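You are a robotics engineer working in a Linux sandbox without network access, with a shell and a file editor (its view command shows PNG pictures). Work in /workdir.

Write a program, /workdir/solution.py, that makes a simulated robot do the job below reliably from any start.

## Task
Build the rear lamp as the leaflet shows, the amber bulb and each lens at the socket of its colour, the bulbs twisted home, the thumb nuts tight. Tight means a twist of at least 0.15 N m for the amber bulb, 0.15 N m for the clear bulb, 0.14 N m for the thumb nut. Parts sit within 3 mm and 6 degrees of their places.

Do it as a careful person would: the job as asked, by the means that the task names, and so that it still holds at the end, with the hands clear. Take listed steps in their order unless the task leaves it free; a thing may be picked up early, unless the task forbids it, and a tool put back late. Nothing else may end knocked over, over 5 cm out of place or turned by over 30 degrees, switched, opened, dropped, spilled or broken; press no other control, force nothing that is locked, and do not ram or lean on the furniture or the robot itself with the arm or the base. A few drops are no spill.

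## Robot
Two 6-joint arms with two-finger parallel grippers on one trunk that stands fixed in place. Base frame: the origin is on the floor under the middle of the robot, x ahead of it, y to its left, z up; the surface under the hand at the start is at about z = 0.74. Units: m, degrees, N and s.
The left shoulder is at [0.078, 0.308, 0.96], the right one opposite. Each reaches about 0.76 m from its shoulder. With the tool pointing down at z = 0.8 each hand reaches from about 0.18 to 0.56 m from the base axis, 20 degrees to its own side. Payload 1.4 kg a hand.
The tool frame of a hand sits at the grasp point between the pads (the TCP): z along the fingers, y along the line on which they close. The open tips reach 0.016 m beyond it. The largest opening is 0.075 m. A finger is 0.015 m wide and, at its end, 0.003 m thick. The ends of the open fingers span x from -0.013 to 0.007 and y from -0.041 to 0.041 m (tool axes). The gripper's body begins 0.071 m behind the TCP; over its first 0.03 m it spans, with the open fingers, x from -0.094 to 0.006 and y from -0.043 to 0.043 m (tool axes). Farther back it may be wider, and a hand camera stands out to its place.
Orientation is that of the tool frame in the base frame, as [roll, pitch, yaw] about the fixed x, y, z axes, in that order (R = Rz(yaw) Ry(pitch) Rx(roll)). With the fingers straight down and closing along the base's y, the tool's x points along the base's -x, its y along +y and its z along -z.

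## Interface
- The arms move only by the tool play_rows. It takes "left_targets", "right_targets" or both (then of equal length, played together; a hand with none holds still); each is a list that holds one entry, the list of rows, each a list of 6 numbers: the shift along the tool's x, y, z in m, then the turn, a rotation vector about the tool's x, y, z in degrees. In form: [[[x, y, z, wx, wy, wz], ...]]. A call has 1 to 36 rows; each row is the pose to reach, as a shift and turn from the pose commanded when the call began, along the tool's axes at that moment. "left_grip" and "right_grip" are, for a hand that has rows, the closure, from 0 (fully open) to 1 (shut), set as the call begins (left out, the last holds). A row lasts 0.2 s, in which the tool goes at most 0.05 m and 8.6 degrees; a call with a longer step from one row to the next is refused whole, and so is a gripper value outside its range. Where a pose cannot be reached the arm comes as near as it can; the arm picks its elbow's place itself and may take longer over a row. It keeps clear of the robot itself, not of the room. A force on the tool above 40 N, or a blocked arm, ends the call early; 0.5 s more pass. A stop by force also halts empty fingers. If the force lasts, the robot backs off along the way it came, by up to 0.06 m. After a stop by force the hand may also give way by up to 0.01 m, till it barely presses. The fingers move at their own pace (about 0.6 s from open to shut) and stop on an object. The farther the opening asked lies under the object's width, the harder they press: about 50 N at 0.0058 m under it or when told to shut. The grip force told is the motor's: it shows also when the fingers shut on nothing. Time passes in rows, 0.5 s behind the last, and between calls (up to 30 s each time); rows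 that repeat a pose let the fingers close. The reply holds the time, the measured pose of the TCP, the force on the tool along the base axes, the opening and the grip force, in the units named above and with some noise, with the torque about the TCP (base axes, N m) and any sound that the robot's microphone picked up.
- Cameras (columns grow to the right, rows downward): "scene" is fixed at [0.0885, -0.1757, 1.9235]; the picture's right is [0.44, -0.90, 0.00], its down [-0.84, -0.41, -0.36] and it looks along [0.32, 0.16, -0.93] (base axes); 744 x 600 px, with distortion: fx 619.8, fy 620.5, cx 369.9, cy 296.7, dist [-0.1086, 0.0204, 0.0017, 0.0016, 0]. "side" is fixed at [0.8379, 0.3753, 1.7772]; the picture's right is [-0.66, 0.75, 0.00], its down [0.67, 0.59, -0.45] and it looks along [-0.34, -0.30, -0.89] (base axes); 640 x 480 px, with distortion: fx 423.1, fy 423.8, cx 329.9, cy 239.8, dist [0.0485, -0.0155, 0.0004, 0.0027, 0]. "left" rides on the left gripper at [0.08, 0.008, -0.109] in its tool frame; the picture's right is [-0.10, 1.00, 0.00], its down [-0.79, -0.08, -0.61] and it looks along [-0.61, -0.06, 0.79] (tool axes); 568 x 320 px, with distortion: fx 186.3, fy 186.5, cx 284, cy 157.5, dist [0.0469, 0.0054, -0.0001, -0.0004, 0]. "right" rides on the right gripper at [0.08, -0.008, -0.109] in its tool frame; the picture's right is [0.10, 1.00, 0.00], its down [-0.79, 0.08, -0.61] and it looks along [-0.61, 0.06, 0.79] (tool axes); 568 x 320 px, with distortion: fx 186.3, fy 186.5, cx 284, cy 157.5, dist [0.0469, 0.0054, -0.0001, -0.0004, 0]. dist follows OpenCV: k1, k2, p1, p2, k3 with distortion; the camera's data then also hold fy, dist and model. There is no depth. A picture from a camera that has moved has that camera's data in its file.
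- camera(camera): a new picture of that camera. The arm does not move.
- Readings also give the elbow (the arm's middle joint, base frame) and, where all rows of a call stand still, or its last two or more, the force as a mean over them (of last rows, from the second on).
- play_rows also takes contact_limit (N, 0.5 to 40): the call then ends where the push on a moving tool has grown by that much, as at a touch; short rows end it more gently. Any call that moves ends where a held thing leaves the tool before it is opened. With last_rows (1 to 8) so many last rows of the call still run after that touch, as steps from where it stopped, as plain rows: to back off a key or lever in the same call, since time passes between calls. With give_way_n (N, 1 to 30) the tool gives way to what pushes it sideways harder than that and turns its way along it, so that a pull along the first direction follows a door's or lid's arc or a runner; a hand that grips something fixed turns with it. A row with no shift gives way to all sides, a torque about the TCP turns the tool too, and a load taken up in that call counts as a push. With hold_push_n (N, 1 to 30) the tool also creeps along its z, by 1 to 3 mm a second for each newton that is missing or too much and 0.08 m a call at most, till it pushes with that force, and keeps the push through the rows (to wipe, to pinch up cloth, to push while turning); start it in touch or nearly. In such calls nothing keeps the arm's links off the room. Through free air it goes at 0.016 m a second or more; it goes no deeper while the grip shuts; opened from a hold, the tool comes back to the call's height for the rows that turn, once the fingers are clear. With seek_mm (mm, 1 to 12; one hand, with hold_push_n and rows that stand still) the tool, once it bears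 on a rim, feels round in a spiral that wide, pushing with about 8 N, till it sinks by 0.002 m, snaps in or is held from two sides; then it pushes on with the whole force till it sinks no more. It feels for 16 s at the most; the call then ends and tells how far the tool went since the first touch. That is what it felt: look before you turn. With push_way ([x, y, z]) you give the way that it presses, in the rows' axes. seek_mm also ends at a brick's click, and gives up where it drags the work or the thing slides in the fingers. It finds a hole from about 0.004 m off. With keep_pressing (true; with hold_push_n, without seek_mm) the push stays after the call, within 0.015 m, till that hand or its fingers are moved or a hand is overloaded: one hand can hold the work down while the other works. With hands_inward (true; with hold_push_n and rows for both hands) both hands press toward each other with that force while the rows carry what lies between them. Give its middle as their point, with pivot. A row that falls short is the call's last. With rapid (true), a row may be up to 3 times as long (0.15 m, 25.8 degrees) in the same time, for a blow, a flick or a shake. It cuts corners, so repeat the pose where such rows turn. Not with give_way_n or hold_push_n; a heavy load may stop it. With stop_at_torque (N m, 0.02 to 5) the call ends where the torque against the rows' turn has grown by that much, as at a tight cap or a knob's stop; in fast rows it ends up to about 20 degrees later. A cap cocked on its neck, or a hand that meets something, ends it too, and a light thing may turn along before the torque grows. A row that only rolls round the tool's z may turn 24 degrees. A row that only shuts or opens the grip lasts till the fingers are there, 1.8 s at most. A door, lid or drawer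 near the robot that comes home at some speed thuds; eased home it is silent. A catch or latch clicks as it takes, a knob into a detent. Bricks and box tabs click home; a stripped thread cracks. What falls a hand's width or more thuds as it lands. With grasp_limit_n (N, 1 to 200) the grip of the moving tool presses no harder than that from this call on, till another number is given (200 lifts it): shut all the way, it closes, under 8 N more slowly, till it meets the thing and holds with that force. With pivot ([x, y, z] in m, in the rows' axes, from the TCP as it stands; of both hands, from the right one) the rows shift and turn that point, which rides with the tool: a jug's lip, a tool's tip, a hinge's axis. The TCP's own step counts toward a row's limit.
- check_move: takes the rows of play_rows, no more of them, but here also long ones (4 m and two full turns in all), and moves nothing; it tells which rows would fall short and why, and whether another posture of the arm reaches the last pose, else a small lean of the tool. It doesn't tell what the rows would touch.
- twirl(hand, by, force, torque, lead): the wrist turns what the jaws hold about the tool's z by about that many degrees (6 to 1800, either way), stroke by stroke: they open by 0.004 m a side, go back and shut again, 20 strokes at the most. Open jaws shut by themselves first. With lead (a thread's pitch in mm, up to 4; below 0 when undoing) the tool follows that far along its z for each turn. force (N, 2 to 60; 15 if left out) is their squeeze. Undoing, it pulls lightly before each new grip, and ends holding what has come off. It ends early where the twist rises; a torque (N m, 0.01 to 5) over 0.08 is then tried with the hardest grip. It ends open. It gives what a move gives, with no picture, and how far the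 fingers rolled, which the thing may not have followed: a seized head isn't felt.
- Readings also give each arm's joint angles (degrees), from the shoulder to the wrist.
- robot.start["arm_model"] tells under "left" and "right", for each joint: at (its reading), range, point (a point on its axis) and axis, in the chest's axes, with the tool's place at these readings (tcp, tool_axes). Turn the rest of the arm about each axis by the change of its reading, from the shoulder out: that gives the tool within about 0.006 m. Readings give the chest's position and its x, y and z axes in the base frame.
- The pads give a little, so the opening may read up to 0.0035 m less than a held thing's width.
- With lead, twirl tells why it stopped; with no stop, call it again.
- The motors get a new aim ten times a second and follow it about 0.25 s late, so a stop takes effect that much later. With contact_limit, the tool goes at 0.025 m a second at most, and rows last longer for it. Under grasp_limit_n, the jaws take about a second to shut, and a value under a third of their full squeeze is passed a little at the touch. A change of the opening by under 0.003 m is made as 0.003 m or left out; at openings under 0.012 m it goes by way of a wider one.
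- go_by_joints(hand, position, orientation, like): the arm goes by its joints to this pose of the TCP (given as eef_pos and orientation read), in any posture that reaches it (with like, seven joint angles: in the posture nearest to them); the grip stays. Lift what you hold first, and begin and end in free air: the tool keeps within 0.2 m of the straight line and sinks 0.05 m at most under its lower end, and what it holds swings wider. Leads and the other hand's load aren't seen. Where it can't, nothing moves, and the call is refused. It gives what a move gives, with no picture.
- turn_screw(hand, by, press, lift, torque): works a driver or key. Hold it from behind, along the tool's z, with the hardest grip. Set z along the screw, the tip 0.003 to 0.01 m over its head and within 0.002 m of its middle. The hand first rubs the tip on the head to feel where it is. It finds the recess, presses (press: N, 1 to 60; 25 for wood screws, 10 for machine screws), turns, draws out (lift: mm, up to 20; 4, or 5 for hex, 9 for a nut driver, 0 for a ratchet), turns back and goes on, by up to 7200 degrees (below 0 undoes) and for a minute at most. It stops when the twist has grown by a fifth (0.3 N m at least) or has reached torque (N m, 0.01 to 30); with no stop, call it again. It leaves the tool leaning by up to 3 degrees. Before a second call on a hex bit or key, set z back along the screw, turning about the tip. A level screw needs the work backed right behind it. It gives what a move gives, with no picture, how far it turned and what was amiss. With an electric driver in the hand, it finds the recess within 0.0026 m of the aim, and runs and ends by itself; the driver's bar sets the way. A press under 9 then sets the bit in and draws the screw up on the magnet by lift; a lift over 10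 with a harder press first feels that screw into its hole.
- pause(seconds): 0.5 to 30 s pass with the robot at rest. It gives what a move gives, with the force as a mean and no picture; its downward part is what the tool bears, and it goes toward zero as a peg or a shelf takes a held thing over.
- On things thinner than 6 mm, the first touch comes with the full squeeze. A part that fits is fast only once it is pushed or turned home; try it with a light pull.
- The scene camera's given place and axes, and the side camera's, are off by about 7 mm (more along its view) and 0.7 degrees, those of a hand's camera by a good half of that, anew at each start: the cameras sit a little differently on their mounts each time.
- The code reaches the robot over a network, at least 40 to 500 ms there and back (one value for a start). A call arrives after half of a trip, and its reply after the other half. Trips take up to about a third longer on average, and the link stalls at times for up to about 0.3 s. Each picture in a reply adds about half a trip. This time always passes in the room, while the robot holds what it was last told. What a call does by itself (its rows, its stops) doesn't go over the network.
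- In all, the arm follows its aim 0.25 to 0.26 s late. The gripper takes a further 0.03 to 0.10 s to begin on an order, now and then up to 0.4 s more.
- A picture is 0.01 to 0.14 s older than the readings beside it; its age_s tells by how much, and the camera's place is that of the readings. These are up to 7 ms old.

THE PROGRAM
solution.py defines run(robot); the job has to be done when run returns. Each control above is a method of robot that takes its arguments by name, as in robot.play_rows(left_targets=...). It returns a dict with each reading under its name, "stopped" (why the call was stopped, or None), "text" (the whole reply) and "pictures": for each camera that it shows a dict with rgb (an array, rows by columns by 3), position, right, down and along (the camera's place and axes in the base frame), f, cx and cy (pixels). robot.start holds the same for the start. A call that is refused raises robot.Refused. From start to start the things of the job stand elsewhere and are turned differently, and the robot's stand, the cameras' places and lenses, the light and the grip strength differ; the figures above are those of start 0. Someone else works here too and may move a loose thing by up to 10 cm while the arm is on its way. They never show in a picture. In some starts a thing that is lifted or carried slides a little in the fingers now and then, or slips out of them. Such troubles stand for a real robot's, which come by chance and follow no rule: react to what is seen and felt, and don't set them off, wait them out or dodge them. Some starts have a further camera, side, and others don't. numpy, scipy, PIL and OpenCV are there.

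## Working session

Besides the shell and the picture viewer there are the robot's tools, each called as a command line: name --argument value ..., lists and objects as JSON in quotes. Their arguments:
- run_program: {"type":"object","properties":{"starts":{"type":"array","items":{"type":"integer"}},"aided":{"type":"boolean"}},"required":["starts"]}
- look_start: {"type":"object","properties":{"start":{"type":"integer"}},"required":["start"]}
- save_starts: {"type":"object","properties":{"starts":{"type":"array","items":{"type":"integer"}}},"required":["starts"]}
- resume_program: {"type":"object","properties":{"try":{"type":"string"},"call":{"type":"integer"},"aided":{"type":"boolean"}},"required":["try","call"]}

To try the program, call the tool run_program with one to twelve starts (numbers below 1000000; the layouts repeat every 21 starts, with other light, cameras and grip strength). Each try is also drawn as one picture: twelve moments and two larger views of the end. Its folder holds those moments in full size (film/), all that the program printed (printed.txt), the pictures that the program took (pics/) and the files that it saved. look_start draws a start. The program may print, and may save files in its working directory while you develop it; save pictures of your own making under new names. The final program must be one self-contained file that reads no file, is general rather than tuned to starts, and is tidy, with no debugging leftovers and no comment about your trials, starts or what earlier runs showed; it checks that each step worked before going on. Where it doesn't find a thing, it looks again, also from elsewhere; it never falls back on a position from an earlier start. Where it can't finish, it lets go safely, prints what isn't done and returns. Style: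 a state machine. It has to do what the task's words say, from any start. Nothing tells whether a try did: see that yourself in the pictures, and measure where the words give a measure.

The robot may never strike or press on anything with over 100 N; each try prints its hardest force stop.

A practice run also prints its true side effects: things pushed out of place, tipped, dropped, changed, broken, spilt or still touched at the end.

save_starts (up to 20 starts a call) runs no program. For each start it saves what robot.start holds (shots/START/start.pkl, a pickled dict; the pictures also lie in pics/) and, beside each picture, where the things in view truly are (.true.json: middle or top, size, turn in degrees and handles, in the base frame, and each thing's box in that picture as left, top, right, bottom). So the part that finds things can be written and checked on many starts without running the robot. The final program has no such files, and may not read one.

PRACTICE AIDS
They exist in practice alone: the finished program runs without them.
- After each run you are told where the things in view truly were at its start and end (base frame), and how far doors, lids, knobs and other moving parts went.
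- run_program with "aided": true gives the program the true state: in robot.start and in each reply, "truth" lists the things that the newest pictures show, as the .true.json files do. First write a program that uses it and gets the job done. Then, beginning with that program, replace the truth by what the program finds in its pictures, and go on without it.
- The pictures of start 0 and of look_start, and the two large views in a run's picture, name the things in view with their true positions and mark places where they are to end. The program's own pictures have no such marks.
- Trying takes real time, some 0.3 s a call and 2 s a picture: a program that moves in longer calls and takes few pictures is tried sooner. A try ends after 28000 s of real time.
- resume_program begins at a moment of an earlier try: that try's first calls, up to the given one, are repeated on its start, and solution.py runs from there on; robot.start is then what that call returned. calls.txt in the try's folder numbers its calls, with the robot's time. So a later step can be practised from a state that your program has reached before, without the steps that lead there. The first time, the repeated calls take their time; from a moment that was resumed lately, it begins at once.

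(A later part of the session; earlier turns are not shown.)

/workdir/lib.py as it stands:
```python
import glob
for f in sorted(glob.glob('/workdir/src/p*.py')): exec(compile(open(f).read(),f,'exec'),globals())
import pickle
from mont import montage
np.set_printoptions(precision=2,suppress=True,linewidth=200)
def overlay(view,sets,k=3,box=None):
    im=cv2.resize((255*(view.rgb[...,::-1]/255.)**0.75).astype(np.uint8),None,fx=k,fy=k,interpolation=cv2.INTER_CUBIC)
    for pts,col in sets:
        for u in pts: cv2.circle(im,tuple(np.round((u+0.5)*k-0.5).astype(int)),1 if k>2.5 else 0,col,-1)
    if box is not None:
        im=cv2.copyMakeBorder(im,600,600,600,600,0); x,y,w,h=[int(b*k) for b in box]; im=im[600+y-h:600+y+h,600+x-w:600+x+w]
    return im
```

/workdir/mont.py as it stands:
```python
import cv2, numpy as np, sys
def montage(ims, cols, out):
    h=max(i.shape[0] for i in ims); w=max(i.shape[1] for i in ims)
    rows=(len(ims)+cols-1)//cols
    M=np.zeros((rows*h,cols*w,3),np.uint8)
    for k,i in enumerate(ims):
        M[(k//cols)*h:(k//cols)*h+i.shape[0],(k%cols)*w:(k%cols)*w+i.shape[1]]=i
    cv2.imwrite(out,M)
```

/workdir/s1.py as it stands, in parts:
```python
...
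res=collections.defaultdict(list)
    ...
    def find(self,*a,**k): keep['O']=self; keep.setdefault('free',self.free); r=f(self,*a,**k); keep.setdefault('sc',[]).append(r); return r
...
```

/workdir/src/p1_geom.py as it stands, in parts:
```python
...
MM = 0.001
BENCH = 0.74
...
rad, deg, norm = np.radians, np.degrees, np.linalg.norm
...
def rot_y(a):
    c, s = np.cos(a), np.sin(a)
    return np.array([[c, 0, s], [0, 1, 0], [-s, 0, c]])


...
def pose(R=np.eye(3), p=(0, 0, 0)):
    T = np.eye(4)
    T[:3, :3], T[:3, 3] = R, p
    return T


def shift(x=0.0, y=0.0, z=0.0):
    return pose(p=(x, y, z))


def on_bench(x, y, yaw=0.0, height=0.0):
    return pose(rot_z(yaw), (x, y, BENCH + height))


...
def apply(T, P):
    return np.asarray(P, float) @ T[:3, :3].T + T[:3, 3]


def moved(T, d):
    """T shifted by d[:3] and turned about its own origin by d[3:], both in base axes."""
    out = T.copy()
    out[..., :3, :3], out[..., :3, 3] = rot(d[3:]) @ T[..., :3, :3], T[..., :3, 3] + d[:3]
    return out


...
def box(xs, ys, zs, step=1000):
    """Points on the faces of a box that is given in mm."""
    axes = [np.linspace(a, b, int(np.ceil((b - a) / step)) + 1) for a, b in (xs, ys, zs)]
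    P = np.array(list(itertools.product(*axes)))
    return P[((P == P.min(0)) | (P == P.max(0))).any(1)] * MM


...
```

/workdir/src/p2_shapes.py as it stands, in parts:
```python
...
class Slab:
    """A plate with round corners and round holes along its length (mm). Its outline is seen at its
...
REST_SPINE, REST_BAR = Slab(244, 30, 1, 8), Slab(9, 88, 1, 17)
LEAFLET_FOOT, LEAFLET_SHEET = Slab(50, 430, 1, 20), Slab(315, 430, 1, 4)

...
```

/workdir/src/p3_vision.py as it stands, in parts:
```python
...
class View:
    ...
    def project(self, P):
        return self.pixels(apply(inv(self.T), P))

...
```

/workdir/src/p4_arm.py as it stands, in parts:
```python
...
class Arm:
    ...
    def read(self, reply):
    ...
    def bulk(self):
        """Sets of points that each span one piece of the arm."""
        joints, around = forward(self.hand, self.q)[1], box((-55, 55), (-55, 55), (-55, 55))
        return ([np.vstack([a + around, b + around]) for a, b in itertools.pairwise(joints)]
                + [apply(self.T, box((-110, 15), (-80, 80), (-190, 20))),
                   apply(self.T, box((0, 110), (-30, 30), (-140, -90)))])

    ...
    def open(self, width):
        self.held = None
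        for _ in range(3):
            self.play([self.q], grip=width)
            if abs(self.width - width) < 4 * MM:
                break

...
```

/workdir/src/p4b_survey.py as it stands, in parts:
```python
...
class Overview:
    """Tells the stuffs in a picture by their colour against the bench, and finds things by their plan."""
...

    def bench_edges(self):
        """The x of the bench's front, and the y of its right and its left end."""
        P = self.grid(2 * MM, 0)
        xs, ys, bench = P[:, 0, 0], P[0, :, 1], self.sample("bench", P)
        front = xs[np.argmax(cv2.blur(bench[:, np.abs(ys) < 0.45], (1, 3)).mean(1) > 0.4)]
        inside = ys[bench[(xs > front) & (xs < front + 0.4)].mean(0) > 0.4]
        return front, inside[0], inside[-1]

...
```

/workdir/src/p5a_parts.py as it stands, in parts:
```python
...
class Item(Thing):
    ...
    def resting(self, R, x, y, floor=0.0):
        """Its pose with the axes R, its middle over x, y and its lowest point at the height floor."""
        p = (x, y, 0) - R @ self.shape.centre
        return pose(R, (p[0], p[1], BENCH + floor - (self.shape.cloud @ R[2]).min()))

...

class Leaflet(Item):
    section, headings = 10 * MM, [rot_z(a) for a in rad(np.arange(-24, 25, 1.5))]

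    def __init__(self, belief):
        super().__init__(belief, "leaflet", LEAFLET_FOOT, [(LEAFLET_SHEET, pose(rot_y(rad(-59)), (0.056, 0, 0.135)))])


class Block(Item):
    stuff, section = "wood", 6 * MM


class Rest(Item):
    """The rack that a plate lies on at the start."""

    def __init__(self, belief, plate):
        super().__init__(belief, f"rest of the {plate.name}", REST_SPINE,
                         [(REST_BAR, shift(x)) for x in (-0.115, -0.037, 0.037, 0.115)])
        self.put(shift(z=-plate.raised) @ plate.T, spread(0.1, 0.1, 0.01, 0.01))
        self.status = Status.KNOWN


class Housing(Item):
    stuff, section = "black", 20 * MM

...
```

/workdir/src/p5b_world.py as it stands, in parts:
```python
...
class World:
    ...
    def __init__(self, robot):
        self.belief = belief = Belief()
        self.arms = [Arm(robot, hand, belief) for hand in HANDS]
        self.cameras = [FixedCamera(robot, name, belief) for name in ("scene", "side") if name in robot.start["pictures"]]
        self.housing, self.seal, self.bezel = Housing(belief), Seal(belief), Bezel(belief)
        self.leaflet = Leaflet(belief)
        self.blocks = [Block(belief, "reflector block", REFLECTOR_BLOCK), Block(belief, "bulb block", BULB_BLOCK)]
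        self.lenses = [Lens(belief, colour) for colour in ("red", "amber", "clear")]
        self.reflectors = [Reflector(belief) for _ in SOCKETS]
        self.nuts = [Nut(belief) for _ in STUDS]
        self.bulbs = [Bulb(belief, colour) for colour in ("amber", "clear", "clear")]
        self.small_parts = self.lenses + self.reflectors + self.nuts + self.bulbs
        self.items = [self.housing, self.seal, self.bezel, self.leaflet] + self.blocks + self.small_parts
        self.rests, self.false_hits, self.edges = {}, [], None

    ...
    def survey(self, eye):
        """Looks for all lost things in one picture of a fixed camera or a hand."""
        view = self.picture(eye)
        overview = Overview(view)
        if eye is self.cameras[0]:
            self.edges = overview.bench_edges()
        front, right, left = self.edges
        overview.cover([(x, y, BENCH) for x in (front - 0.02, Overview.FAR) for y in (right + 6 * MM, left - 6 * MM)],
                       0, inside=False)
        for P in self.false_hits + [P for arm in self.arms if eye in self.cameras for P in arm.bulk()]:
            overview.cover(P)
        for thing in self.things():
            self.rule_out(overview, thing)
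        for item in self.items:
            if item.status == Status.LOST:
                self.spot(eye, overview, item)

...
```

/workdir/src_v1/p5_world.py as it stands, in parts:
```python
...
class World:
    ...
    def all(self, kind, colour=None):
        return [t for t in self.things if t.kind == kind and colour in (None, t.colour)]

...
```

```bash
            overview.cover(P, 4 if isinstance(thing.shape, Slab) else 2)

    # Fitting outlines

    def picture(self, eye):
        """A picture in which the camera's own gripper is marked as blind."""
        view = eye.picture()
        if eye in self.arms:
            for sign in (1, -1):
                for near, far in itertools.pairwise(apply(eye.T, finger_corners(eye.width, sign))):
                    view.blank(np.vstack([near, far]), 3)
            view.blank(apply(eye.T, box((-94, 7), (-50, 50), (-100, -70))), 5)
        return view

    def apparent(self, eye, thing):
        carry = lever(thing.T[:3, 3] - eye.camera(eye.errors)[:3, 3])
        return thing.blocks() + [(eye, -carry @ eye.jacobian(eye.camera))]

    def sight(self, arm, view, thing, stance=None):
        """Fits a thing to the picture, where it is expected or in the given stance."""
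        view.T = arm.camera(arm.errors)
        cov = self.belief.expected(self.apparent(arm, thing))
        others = [piece for t in self.things(thing) for piece in t.placed()]
        if stance is None:
            return locate(view, thing.pieces(), thing.T, cov, others)
        return locate(view, thing.pieces(), stance.T, cov + stance.cov, others)

    def take_in(self, eye, view, thing, sighting):
        seen = inv(view.T) @ sighting.T
        self.belief.learn(self.apparent(eye, thing), lambda: gap(thing.T, eye.camera(eye.errors) @ seen),
                          sighting.information)

    def observe(self, arm, view, thing, stances=(), sure=0.8):
        """Takes in the stance that fits best, the expected one first. Tells whether any fitted."""
        best, chosen = self.sight(arm, view, thing), None
        merit = best.fit if best.good() else 0
        for stance in stances if merit < sure else ():
            sighting = self.sight(arm, view, thing, stance)
            if sighting.good() and sighting.fit - stance.handicap > merit:
                best, chosen, merit = sighting, stance, sighting.fit - stance.handicap
        if merit == 0:
            return False
        if chosen is not None:
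            thing.put(chosen.T, chosen.cov + spread(3, 0, 0, 0), thing.parent)
        self.take_in(arm, view, thing, best)
        return True

    def landmarks(self, view):
        """The things that help to tell where the hand is, broad ones first."""
        found = [self.housing, self.bezel] + ([] if self.bezel.parent is self.housing else [self.seal])
        found += [part for part in self.small_parts if part.parent is None and not isinstance(part, Bulb)]
        return [t for t in found if t.status >= Status.KNOWN and t.parent not in self.arms
                and norm(t.middle() - view.T[:3, 3]) < 0.28 + t.shape.radius and view.shows(t.cloud()).mean() > 0.35]

    def look(self, arm, *leave):
        """Takes a hand picture and learns from the landmarks in it, but for the given things."""
        view = self.picture(arm)
        for thing in self.landmarks(view):
            if thing not in leave:
                sighting = self.sight(arm, view, thing)
                if sighting.good(0.7, 20):
                    self.take_in(arm, view, thing, sighting)
        return view

    def identify(self, arm, view, item):
        """Finds out how a thing lies that is about where it is believed to be."""
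        sure = 0.8 if item.status >= Status.KNOWN else 0.9
        if not self.observe(arm, view, item, item.stances(self), sure):
            return False
        item.status = max(item.status, Status.KNOWN)
        if item is self.housing and not item.sockets:
            view.T = arm.camera(arm.errors)
            item.read_sockets(view)
        return True

    def learn_mount(self, arm):
        """Tells from the outline of the open fingers how the camera sits on the hand."""
        view = arm.picture()
        fingers = Thing(self.belief, "fingers", Fingers())
        fingers.put(arm.T, spread(0.2, 0.4, 0.1, 0.1), arm)
        sighting = locate(view, fingers.pieces(), fingers.T, self.belief.expected(self.apparent(arm, fingers)))
        if sighting.good(0.6, 60):
            self.take_in(arm, view, fingers, sighting)
        return sighting.good(0.6, 60)


E
cat > s1.py <<'E'
exec(open('lib.py').read())
import tab,sys,time
res=collections.defaultdict(list)
NAME={'housing':'lamp housing','seal':'blue seal','bezel':'chrome bezel','reflector':'reflector bowl'}
for s in map(int,sys.argv[1:]) if sys.argv[1:] else range(40):
    d=pickle.load(open(f'shots/{s}/start.pkl','rb')); T=tab.truth(s); t0=time.time()
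    class R:
        start=d
        def camera(camera): return d
    W=World(R); keep={}
    f=Overview.find
    def find(self,*a,**k): keep['O']=self; keep.setdefault('free',self.free); r=f(self,*a,**k); keep.setdefault('sc',[]).append(r); return r
    Overview.find=find; W.survey(W.cameras[0]); Overview.find=f; O=keep['O']; v=O.view
    out=[(NAME.get(t.name,t.name),min(keep['sc'],key=lambda r:norm(r[1][:3,3]-t.T[:3,3]))[0],t.T,t.middle()) for t in W.things()]
    def err(n,c): return min([np.array(t['centre'])-c for t in T if t['name']==n]or[np.ones(3)],key=lambda e:norm(e))
    off=np.median([err(n,c) for n,_,_,c in out if n!='leaflet'][:9],0)*(1,1,0); txt=[]
    for n,sc,P,c in out:
        e=err(n,c+off); ok=norm(e)<.02 or n=='leaflet'; res[n,ok].append(sc)
        if not ok and 'block' not in n: txt.append(f'FALSE {n} {sc:.2f} {c[:2]}')
    for t in T:
        if any(NAME.get(i.name,i.name)==t['name'] for i in W.items) and not any(n==t['name'] and norm(c+off-t['centre'])<.02 for n,_,_,c in out):
            u=np.round(v.project(np.array(t['centre'])-off)).astype(int)
            keep['free'][min(u[1],599),min(u[0],743)] and txt.append(f"MISS {t['name']} {t['centre'][:2]}")
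    txt and print(s,' | '.join(txt))
    im=np.ascontiguousarray(v.rgb[...,::-1]*(.6+.4*O.free[...,None])).astype(np.uint8)
    for n,sc,P,c in out: u=v.project(c).astype(int); cv2.putText(im,f'{n[0]}{n.split()[-1][0]}{sc:.1f}',(u[0]+5,u[1]),0,.4,(0,0,255),1); cv2.circle(im,tuple(u),2,(0,255,0),-1)
    cv2.imwrite(f'v/s{s}.png',im)
for k in sorted(res): k[1] and print(k[0],len(res[k]),np.percentile(res[k],[0,10,50,90,100]))
print(time.time()-t0)
E
python3 s1.py
```

```text
0 FALSE clear lens 0.53 [0.75 0.  ] | FALSE reflector bowl 0.62 [ 0.89 -0.01] | FALSE reflector bowl 0.55 [ 0.9  -0.08] | FALSE reflector bowl 0.53 [ 0.88 -0.32] | FALSE thumb nut 0.81 [0.93 0.1 ] | FALSE thumb nut 0.76 [0.92 0.06] | MISS bulb block [0.383, 0.276] | MISS reflector block [0.478, 0.306] | MISS reflector bowl [0.479, 0.098] | MISS reflector bowl [0.584, 0.096] | MISS reflector bowl [0.579, -0.001]
1 FALSE reflector bowl 0.35 [ 0.36 -0.41] | FALSE thumb nut 0.59 [ 0.36 -0.34] | MISS thumb nut [0.536, -0.2]
2 FALSE thumb nut 0.62 [ 0.35 -0.42] | FALSE thumb nut 0.65 [ 0.35 -0.45] | MISS thumb nut [0.463, -0.23] | MISS thumb nut [0.414, -0.321]
3 FALSE chrome bezel 0.46 [ 0.79 -0.3 ] | FALSE clear lens 0.55 [ 0.82 -0.22] | FALSE reflector bowl 0.55 [ 0.53 -0.48] | FALSE reflector bowl 0.53 [ 0.58 -0.22] | FALSE thumb nut 0.73 [0.8  0.09] | FALSE thumb nut 0.68 [0.21 0.33] | FALSE clear bulb 0.78 [ 0.58 -0.48] | MISS clear bulb [0.333, 0.284] | MISS reflector bowl [0.444, 0.3] | MISS thumb nut [0.435, -0.164] | MISS thumb nut [0.325, -0.22]
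4 FALSE reflector bowl 0.33 [0.45 0.18] | FALSE thumb nut 0.65 [ 0.36 -0.69] | FALSE thumb nut 0.63 [ 0.36 -0.67] | MISS clear bulb [0.443, 0.185] | MISS thumb nut [0.43, -0.447]
5 FALSE clear bulb 0.54 [ 0.33 -0.33] | MISS clear bulb [0.456, 0.273]
6 FALSE thumb nut 0.58 [ 0.32 -0.39] | MISS thumb nut [0.4, -0.268]
8 FALSE thumb nut 0.53 [ 0.27 -0.45] | MISS thumb nut [0.348, -0.441]
10 FALSE reflector bowl 0.32 [ 0.27 -0.66] | FALSE reflector bowl 0.31 [ 0.28 -0.6 ] | FALSE reflector bowl 0.29 [ 0.27 -0.54] | FALSE thumb nut 0.38 [0.27 0.08] | FALSE clear bulb 0.65 [0.27 0.04] | FALSE clear bulb 0.64 [ 0.27 -0.46] | MISS amber bulb [0.318, 0.113]
12 FALSE clear lens 0.26 [0.44 0.12] | FALSE reflector bowl 0.55 [ 0.37 -0.59] | FALSE thumb nut 0.75 [ 0.58 -0.43] | FALSE thumb nut 0.86 [ 0.58 -0.41] | MISS clear bulb [0.45, 0.136] | MISS thumb nut [0.561, -0.312]
13 FALSE reflector bowl 0.37 [ 0.27 -0.47] | FALSE thumb nut 0.70 [0.27 0.68] | FALSE thumb nut 0.70 [0.58 0.08] | FALSE clear bulb 0.71 [ 0.27 -0.41] | FALSE clear bulb 0.72 [ 0.27 -0.34] | MISS clear bulb [0.309, 0.237] | MISS clear bulb [0.32, 0.434] | MISS thumb nut [0.365, -0.116] | MISS thumb nut [0.395, -0.286]
14 FALSE clear lens 0.29 [ 0.69 -0.02] | FALSE reflector bowl 0.33 [0.35 0.35] | FALSE thumb nut 0.49 [ 0.31 -0.21] | FALSE thumb nut 0.45 [0.3  0.47] | MISS bulb block [0.433, 0.276] | MISS clear bulb [0.367, 0.351] | MISS reflector block [0.53, 0.299] | MISS reflector bowl [0.701, -0.015]
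15 FALSE reflector bowl 0.68 [0.48 0.43] | FALSE reflector bowl 0.56 [ 0.81 -0.07] | FALSE thumb nut 0.54 [0.34 0.07] | FALSE amber bulb 0.56 [0.44 0.36] | FALSE clear bulb 0.80 [ 0.34 -0.46] | FALSE clear bulb 0.80 [ 0.34 -0.39] | MISS amber bulb [0.433, 0.376] | MISS bulb block [0.433, 0.376] | MISS clear bulb [0.373, 0.369] | MISS clear bulb [0.383, 0.451] | MISS reflector block [0.538, 0.439] | MISS reflector bowl [0.513, 0.578] | MISS reflector bowl [0.486, 0.442] | MISS thumb nut [0.396, -0.113]
16 FALSE thumb nut 0.66 [0.38 0.19] | FALSE clear bulb 0.81 [ 0.38 -0.58] | MISS clear bulb [0.424, 0.181] | MISS thumb nut [0.547, -0.149]
17 FALSE chrome bezel 0.37 [0.77 0.06] | FALSE clear lens 0.49 [ 0.62 -0.23] | FALSE reflector bowl 0.61 [ 0.61 -0.3 ] | FALSE reflector bowl 0.53 [ 0.75 -0.16] | FALSE thumb nut 0.74 [0.85 0.08] | FALSE thumb nut 0.67 [0.88 0.19] | FALSE clear bulb 0.80 [ 0.73 -0.12] | FALSE clear bulb 0.77 [0.92 0.19] | MISS clear bulb [0.538, 0.09] | MISS clear bulb [0.34, 0.329] | MISS reflector bowl [0.477, 0.267] | MISS thumb nut [0.319, -0.266]
18 FALSE thumb nut 0.60 [ 0.32 -0.26] | FALSE clear bulb 0.73 [ 0.32 -0.41] | MISS clear bulb [0.386, 0.342] | MISS thumb nut [0.432, -0.103]
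19 FALSE thumb nut 0.59 [ 0.34 -0.32] | FALSE thumb nut 0.62 [ 0.34 -0.3 ] | MISS thumb nut [0.481, -0.169] | MISS thumb nut [0.477, -0.368]
20 FALSE thumb nut 0.76 [ 0.37 -0.29] | MISS thumb nut [0.503, -0.287]
21 FALSE clear lens 0.47 [0.83 0.07] | FALSE reflector bowl 0.46 [ 0.88 -0.14] | FALSE reflector bowl 0.57 [ 0.88 -0.09] | FALSE reflector bowl 0.59 [ 0.88 -0.03] | FALSE thumb nut 0.75 [0.8  0.02] | FALSE thumb nut 0.73 [0.26 0.56] | FALSE clear bulb 0.81 [ 0.26 -0.56] | MISS bulb block [0.383, 0.276] | MISS clear bulb [0.314, 0.299] | MISS reflector bowl [0.479, 0.098] | MISS reflector bowl [0.584, 0.096] | MISS reflector bowl [0.579, -0.001]
22 FALSE thumb nut 0.78 [0.55 0.24] | FALSE thumb nut 0.67 [0.54 0.21] | FALSE clear bulb 0.68 [ 0.37 -0.43] | MISS thumb nut [0.536, -0.2] | MISS thumb nut [0.437, -0.186]
23 FALSE clear bulb 0.39 [0.48 0.45]
24 FALSE lamp housing 0.84 [ 0.4  -0.05] | FALSE blue seal 0.90 [0.57 0.32] | FALSE chrome bezel 0.41 [ 0.71 -0.03] | FALSE amber lens 0.51 [ 0.39 -0.55] | FALSE reflector bowl 0.59 [ 0.9  -0.16] | FALSE reflector bowl 0.52 [ 0.89 -0.32] | FALSE reflector bowl 0.50 [ 0.9  -0.24] | FALSE thumb nut 0.67 [ 0.92 -0.03] | FALSE thumb nut 0.66 [0.83 0.09] | FALSE amber bulb 0.61 [0.27 0.24] | FALSE clear bulb 0.80 [0.33 0.07] | FALSE clear bulb 0.79 [0.93 0.51] | MISS amber bulb [0.271, 0.223] | MISS amber lens [0.387, -0.555] | MISS blue seal [0.573, 0.302] | MISS bulb block [0.333, 0.226] | MISS chrome bezel [0.555, -0.369] | MISS clear bulb [0.331, 0.055] | MISS clear bulb [0.333, 0.284] | MISS reflector block [0.444, 0.3] | MISS reflector bowl [0.329, 0.404] | MISS reflector bowl [0.463, 0.108] | MISS reflector bowl [0.444, 0.3]
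25 FALSE reflector bowl 0.50 [ 0.88 -0.22] | FALSE reflector bowl 0.46 [ 0.82 -0.22] | FALSE thumb nut 0.85 [0.86 0.17] | FALSE thumb nut 0.81 [0.86 0.06] | FALSE clear bulb 0.81 [ 0.38 -0.68] | FALSE clear bulb 0.80 [ 0.38 -0.62] | MISS bulb block [0.483, 0.176] | MISS clear bulb [0.426, 0.007] | MISS clear bulb [0.443, 0.185] | MISS reflector block [0.578, 0.206] | MISS reflector bowl [0.483, 0.349] | MISS reflector bowl [0.569, 0.345] | MISS thumb nut [0.43, -0.447]
26 FALSE reflector bowl 0.52 [ 0.92 -0.27] | FALSE reflector bowl 0.55 [ 0.87 -0.31] | FALSE thumb nut 0.65 [ 0.32 -0.35] | FALSE thumb nut 0.68 [ 0.32 -0.32] | FALSE clear bulb 0.68 [ 0.94 -0.32] | FALSE clear bulb 0.78 [ 0.9  -0.34] | MISS bulb block [0.447, 0.216] | MISS clear bulb [0.363, 0.176] | MISS clear bulb [0.456, 0.273] | MISS reflector block [0.566, 0.273] | MISS reflector bowl [0.564, 0.414] | MISS reflector bowl [0.588, 0.16] | MISS thumb nut [0.435, -0.364] | MISS thumb nut [0.506, -0.365]
28 FALSE thumb nut 0.78 [ 0.36 -0.36] | FALSE thumb nut 0.76 [ 0.36 -0.33] | MISS thumb nut [0.44, -0.129] | MISS thumb nut [0.421, -0.191]
29 FALSE reflector bowl 0.47 [ 0.3  -0.58] | FALSE thumb nut 0.67 [ 0.29 -0.12] | FALSE clear bulb 0.70 [ 0.3  -0.48] | FALSE clear bulb 0.77 [ 0.3  -0.53] | MISS clear bulb [0.408, 0.172] | MISS clear bulb [0.408, 0.363] | MISS reflector bowl [0.48, 0.3]
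30 FALSE reflector bowl 0.56 [ 0.85 -0.03] | FALSE reflector bowl 0.51 [0.9  0.25] | FALSE reflector bowl 0.49 [0.37 0.55] | FALSE thumb nut 0.81 [0.92 0.18] | FALSE thumb nut 0.77 [0.36 0.51] | FALSE clear bulb 0.67 [0.83 0.02] | MISS bulb block [0.483, 0.276] | MISS reflector block [0.578, 0.306] | MISS reflector bowl [0.588, 0.503] | MISS reflector bowl [0.725, 0.129] | MISS thumb nut [0.438, -0.185] | MISS thumb nut [0.437, -0.255]
31 FALSE reflector bowl 0.61 [0.53 0.22] | FALSE reflector bowl 0.44 [ 0.51 -0.11] | FALSE reflector bowl 0.37 [ 0.28 -0.68] | FALSE thumb nut 0.70 [0.52 0.18] | FALSE clear bulb 0.79 [ 0.28 -0.63] | FALSE clear bulb 0.77 [ 0.28 -0.57]
32 FALSE reflector bowl 0.43 [0.37 0.63] | FALSE clear bulb 0.80 [ 0.37 -0.48] | FALSE clear bulb 0.77 [ 0.37 -0.42] | MISS clear bulb [0.533, 0.177] | MISS clear bulb [0.416, 0.431] | MISS reflector bowl [0.578, 0.302]
33 FALSE reflector bowl 0.67 [ 0.49 -0.39] | FALSE thumb nut 0.71 [0.37 0.38] | FALSE thumb nut 0.72 [0.37 0.35] | MISS reflector bowl [0.45, 0.501] | MISS thumb nut [0.561, -0.312]
34 FALSE reflector bowl 0.40 [0.28 0.31] | FALSE reflector bowl 0.37 [0.28 0.24] | FALSE thumb nut 0.62 [0.69 0.37] | FALSE thumb nut 0.55 [0.28 0.15] | MISS thumb nut [0.365, -0.116] | MISS thumb nut [0.395, -0.286]
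35 FALSE amber lens 0.71 [ 0.5  -0.47] | MISS amber lens [0.513, -0.51]
36 FALSE thumb nut 0.54 [ 0.32 -0.32] | FALSE clear bulb 0.38 [ 0.31 -0.43] | MISS clear bulb [0.373, 0.369] | MISS thumb nut [0.384, -0.16]
37 FALSE reflector bowl 0.58 [ 0.81 -0.01] | FALSE reflector bowl 0.56 [ 0.88 -0.02] | FALSE thumb nut 0.87 [0.93 0.21] | FALSE thumb nut 0.79 [0.9 0.1] | FALSE clear bulb 0.72 [0.92 0.07] | MISS amber bulb [0.491, 0.253] | MISS bulb block [0.491, 0.253] | MISS clear bulb [0.42, 0.303] | MISS reflector block [0.578, 0.306] | MISS reflector bowl [0.488, 0.406] | MISS reflector bowl [0.494, 0.105] | MISS thumb nut [0.547, -0.149] | MISS thumb nut [0.486, -0.254]
38 FALSE chrome bezel 0.37 [ 0.75 -0.04] | FALSE clear lens 0.53 [0.81 0.15] | FALSE reflector bowl 0.68 [ 0.57 -0.47] | FALSE thumb nut 0.75 [0.84 0.11] | FALSE thumb nut 0.73 [ 0.26 -0.25] | FALSE clear bulb 0.74 [0.75 0.15] | FALSE clear bulb 0.83 [0.76 0.21] | MISS clear bulb [0.538, 0.09] | MISS clear bulb [0.34, 0.329] | MISS thumb nut [0.363, -0.269] | MISS thumb nut [0.319, -0.266]
39 FALSE thumb nut 0.58 [ 0.33 -0.24] | FALSE clear bulb 0.66 [ 0.33 -0.42] | MISS thumb nut [0.404, -0.155]
amber bulb 30 [0.38 0.47 0.53 0.83 0.91]
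amber lens 34 [0.46 0.68 0.73 0.8  0.84]
blue seal 38 [0.69 0.85 0.88 0.9  0.91]
bulb block 27 [0.45 0.74 0.85 0.89 0.91]
chrome bezel 36 [0.49 0.84 0.9  0.94 0.97]
clear bulb 40 [0.43 0.58 0.75 0.82 0.84]
clear lens 33 [0.47 0.73 0.81 0.84 0.86]
lamp housing 39 [0.27 0.36 0.82 0.85 0.89]
leaflet 40 [0.5  0.55 0.64 0.71 0.73]
red lens 34 [0.46 0.6  0.76 0.84 0.87]
reflector block 25 [0.57 0.69 0.82 0.96 0.97]
reflector bowl 79 [0.38 0.53 0.76 0.88 0.94]
thumb nut 28 [0.54 0.6  0.66 0.77 0.85]
2.0783941745758057
```

```bash
cd /workdir && python3 - <<'E'
s=open('src/p5a_parts.py').read()
s=s.replace('''(0.056, 0, 0.135)))])
''','''(0.056, 0, 0.135)))])

    def spot(self, overview, world):
        poses = [self.resting(R, 0, 0) for R in self.headings]
        score, rough = overview.find(self.stuff, LEAFLET_PLAN, poses[::3], self.section)
        foot = apply(rough, (LEAFLET_FOOT.half[0] - LEAFLET_PLAN.half[0], 0, 0))
        return score, overview.find(self.stuff, self.shape, poses, self.section,
                                    lambda P: (np.abs(P - foot) < (0.03, 0.08, 1)).all(-1))[1]
''')
open('src/p5a_parts.py','w').write(s)
s=open('src/p2_shapes.py').read()
s=s.replace("LEAFLET_FOOT, LEAFLET_SHEET = Slab(50, 430, 1, 20), Slab(315, 430, 1, 4)","LEAFLET_PLAN, LEAFLET_FOOT, LEAFLET_SHEET = Slab(170, 440, 1, 20), Slab(50, 430, 1, 20), Slab(315, 440, 1, 4)")
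open('src/p2_shapes.py','w').write(s)
s=open('src/p5b_world.py').read()
s=s.replace("(front - 0.02, Overview.FAR)","(front + 3 * MM, Overview.FAR)").replace("[self.housing, self.seal, self.bezel, self.leaflet] +","[self.leaflet, self.housing, self.seal, self.bezel] +")
open('src/p5b_world.py','w').write(s)
s=open('s1.py').read()
s=s.replace("txt and print(s,' | '.join(txt))","txt and print(s,'|'.join(txt[:4]).replace('FALSE','F').replace('MISS','M').replace('reflector','r').replace('thumb ','')[:120],len(txt))").replace("for k in sorted(res): k[1] and print(k[0],len(res[k]),np.percentile(res[k],[0,10,50,90,100]))","")
open('s1.py','w').write(s)
E
python3 s1.py
```

```text
0 F clear lens 0.49 [ 0.73 -0.32]|F nut 0.42 [0.71 0.06] 2
3 F clear lens 0.36 [ 0.93 -0.61]|F r bowl 0.34 [0.92 0.18]|F clear bulb 0.79 [0.93 0.25]|M clear bulb [0.333, 0.284] 4
4 F r bowl 0.33 [0.45 0.18]|M clear bulb [0.443, 0.185] 2
12 F clear lens 0.26 [0.44 0.12]|F r bowl 0.48 [ 0.58 -0.42]|F nut 0.61 [0.49 0.55]|M clear bulb [0.45, 0.136] 4
13 F r bowl 0.59 [0.64 0.16]|F r bowl 0.54 [0.9  0.08]|F nut 0.76 [0.83 0.24]|F nut 0.74 [0.93 0.22] 12
14 F clear lens 0.29 [ 0.69 -0.02]|F r bowl 0.34 [0.35 0.35]|M bulb block [0.433, 0.276]|M clear bulb [0.367, 0.351] 6
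15 F r bowl 0.60 [0.48 0.43]|F nut 0.67 [0.53 0.19]|F nut 0.82 [0.53 0.17]|M r bowl [0.486, 0.442] 6
17 F r bowl 0.44 [0.33 0.34]|M clear bulb [0.34, 0.329] 2
21 F clear lens 0.46 [ 0.7  -0.01]|F nut 0.71 [ 0.77 -0.36]|F nut 0.63 [ 0.78 -0.25]|F clear bulb 0.73 [0.67 0.07] 5
22 F nut 0.78 [0.55 0.24]|F nut 0.67 [0.54 0.21]|M nut [0.536, -0.2]|M nut [0.437, -0.186] 4
23 F clear bulb 0.39 [0.48 0.45] 1
24 F chrome bezel 0.26 [0.81 0.07]|F clear lens 0.62 [ 0.73 -0.3 ]|F r bowl 0.44 [ 0.55 -0.48]|F nut 0.42 [ 0.63 -0.16] 6
26 F clear bulb 0.48 [0.45 0.32]|M clear bulb [0.456, 0.273]|M r block [0.566, 0.273] 3
29 F r bowl 0.33 [0.93 0.07]|F nut 0.70 [0.82 0.14]|F clear bulb 0.66 [ 0.72 -0.09]|F clear bulb 0.67 [ 0.71 -0.15] 7
30 F r bowl 0.50 [0.9  0.26] 1
31 F r bowl 0.61 [0.53 0.22]|F r bowl 0.44 [ 0.51 -0.11]|F nut 0.70 [0.52 0.18] 3
33 F r bowl 0.67 [ 0.49 -0.39]|F nut 0.55 [ 0.48 -0.47]|M r bowl [0.45, 0.501] 3
34 F r bowl 0.32 [0.68 0.37] 1
35 F amber lens 0.71 [ 0.5  -0.47]|M amber lens [0.513, -0.51] 2
38 F r bowl 0.68 [ 0.57 -0.47]|F clear bulb 0.67 [ 0.54 -0.48]|M clear bulb [0.538, 0.09] 3
2.1165153980255127
```

```bash
cd /workdir && python3 -c "
import cv2
from mont import montage
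montage([cv2.putText(cv2.resize(cv2.imread(f'v/s{s}.png'),(600,484)),str(s),(5,25),0,1,(0,0,255),2) for s in (0,13,29,15,22,21)],3,'v/m1.png')"
```

```text
(no output)
```

View /workdir/v/m1.png

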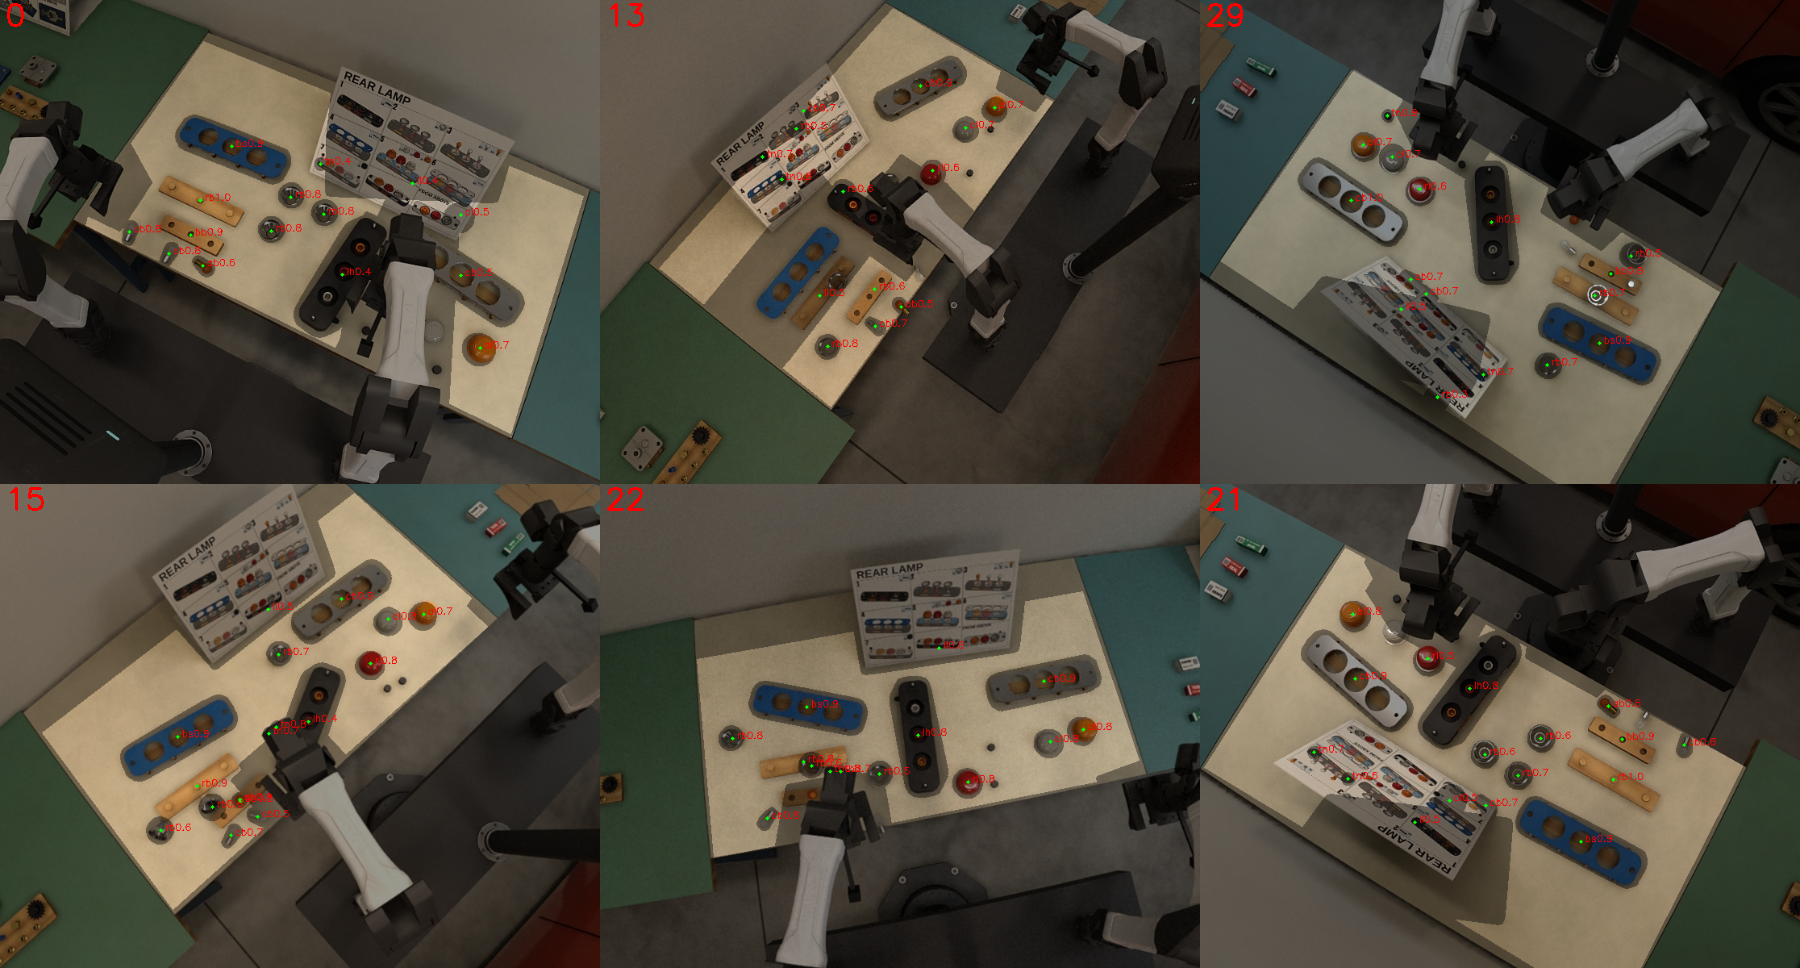

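```bash
cd /workdir && python3 - <<'E'
s=open('src/p5a_parts.py').read()
a=s.index('class Leaflet'); b=s.index('class Block')
s=s[:a]+'''class Leaflet(Item):
    """A sheet that leans back from its foot."""
    SLOPE = pose(rot_y(rad(-59)))

    def __init__(self, belief):
        super().__init__(belief, "leaflet", LEAFLET_FOOT, [(LEAFLET_SHEET, self.SLOPE @ shift(LEAFLET_SHEET.half[0]))])

    def spot(self, overview, world):
        across, up = np.linspace(-0.2, 0.2, 9), (0.008, 0.04, 0.1, 0.17, 0.25)
        sheet = apply(self.SLOPE, [(s, y, 0) for s in up for y in across])
        beside = apply(self.SLOPE, [(s, y, 0) for s in up[:4] for y in (-0.225, 0.225)])
        before = np.array([(-0.01, y, 0) for y in across])
        front, right, left = world.edges
        best, reach = np.array([front + 0.45, (right + left) / 2, 0]), np.array([0.25, 0.45, rad(24)])
        for counts in ((37, 61, 13), (11, 11, 9)):
            places = best + reach * np.stack(np.meshgrid(*[np.linspace(-1, 1, n) for n in counts]), -1).reshape(-1, 3)
            inside, *outside = (overview.mean(self.stuff, P, places) for P in (sheet, beside, before))
            scores = inside - np.mean(outside, 0)
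            best, reach = places[scores.argmax()], reach * 3 / counts
        return scores.max(), on_bench(*best)


'''+s[b:]
open('src/p5a_parts.py','w').write(s)
s=open('src/p2_shapes.py').read()
s=s.replace("LEAFLET_PLAN, LEAFLET_FOOT, LEAFLET_SHEET = Slab(170, 440, 1, 20), Slab(50, 430, 1, 20), Slab(315, 440, 1, 4)","LEAFLET_FOOT, LEAFLET_SHEET = Slab(4, 440, 1, 2), Slab(315, 440, 1, 2)")
open('src/p2_shapes.py','w').write(s)
s=open('src/p4b_survey.py').read()
s=s.replace('''    def bench_edges''','''    def mean(self, stuff, P, places):
        """The share of a stuff at the points P of a thing, for each of its places x, y, yaw."""
        u = self.view.project(at_places(P, places)).astype(np.float32)
        return cv2.remap(self.stuffs[stuff], u[..., 0], u[..., 1], cv2.INTER_LINEAR).mean(1)

    def bench_edges''')
open('src/p4b_survey.py','w').write(s)
s=open('src/p1_geom.py').read()
s=s.replace('''def moved(T, d):''','''def at_places(P, places):
    """The points P of a thing on the bench, for each row x, y, yaw of places."""
    x, y, yaw = np.moveaxis(places[..., None], -2, 0)
    c, s = np.cos(yaw), np.sin(yaw)
    return np.stack([x + c * P[:, 0] - s * P[:, 1], y + s * P[:, 0] + c * P[:, 1], 0 * x + BENCH + P[:, 2]], -1)


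def moved(T, d):''')
open('src/p1_geom.py','w').write(s)
s=open('src/p4_arm.py').read()
s=s.replace("box((-110, 15), (-80, 80), (-190, 20))","box((-125, 15), (-85, 85), (-190, 40))")
open('src/p4_arm.py','w').write(s)
E
python3 s1.py
```

```text
3 F clear lens 0.36 [ 0.93 -0.61]|F r bowl 0.34 [0.92 0.18]|F clear bulb 0.79 [0.93 0.25]|M clear bulb [0.333, 0.284] 4
4 F r bowl 0.33 [0.45 0.18]|M clear bulb [0.443, 0.185] 2
12 F clear lens 0.26 [0.44 0.12]|F r bowl 0.43 [ 0.58 -0.41]|M clear bulb [0.45, 0.136] 3
13 F r bowl 0.33 [0.58 0.09] 1
14 F clear lens 0.29 [ 0.69 -0.02]|F r bowl 0.34 [0.35 0.35]|M bulb block [0.433, 0.276]|M clear bulb [0.367, 0.351] 5
15 F r bowl 0.60 [0.48 0.43]|F nut 0.50 [0.53 0.18]|M r bowl [0.486, 0.442]|M nut [0.396, -0.113] 4
17 F clear lens 0.45 [ 0.62 -0.23]|F r bowl 0.47 [0.34 0.34]|F nut 0.39 [ 0.62 -0.34]|F clear bulb 0.66 [ 0.63 -0.3 ] 5
19 F r bowl 0.52 [0.44 0.43]|M r bowl [0.478, 0.437] 2
20 F nut 0.45 [ 0.59 -0.12] 1
21 F clear lens 0.42 [0.56 0.  ]|F r bowl 0.44 [0.31 0.3 ]|F clear bulb 0.29 [ 0.93 -0.19]|M clear bulb [0.314, 0.299] 5
24 F chrome bezel 0.26 [ 0.89 -0.49]|F clear lens 0.61 [ 0.56 -0.48]|F r bowl 0.29 [0.92 0.5 ]|F clear bulb 0.78 [0.93 0.45 6
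25 M amber bulb [0.424, 0.104] 1
26 F clear bulb 0.48 [0.45 0.32]|M clear bulb [0.456, 0.273]|M r block [0.566, 0.273] 3
30 F r bowl 0.50 [0.9  0.26] 1
31 F r bowl 0.33 [ 0.52 -0.11]|F r bowl 0.30 [0.54 0.22] 2
33 F clear lens 0.26 [0.45 0.12]|F nut 0.79 [ 0.5  -0.47]|F nut 0.73 [ 0.5  -0.43]|M clear bulb [0.45, 0.136] 5
34 F r bowl 0.31 [0.69 0.38]|F amber bulb 0.48 [ 0.42 -0.34] 2
35 F amber lens 0.71 [ 0.5  -0.47]|M amber lens [0.513, -0.51] 2
38 F r bowl 0.68 [ 0.57 -0.47]|F clear bulb 0.67 [ 0.54 -0.48]|M bulb block [0.383, 0.276]|M clear bulb [0.538, 0.09] 5
2.169182062149048
```

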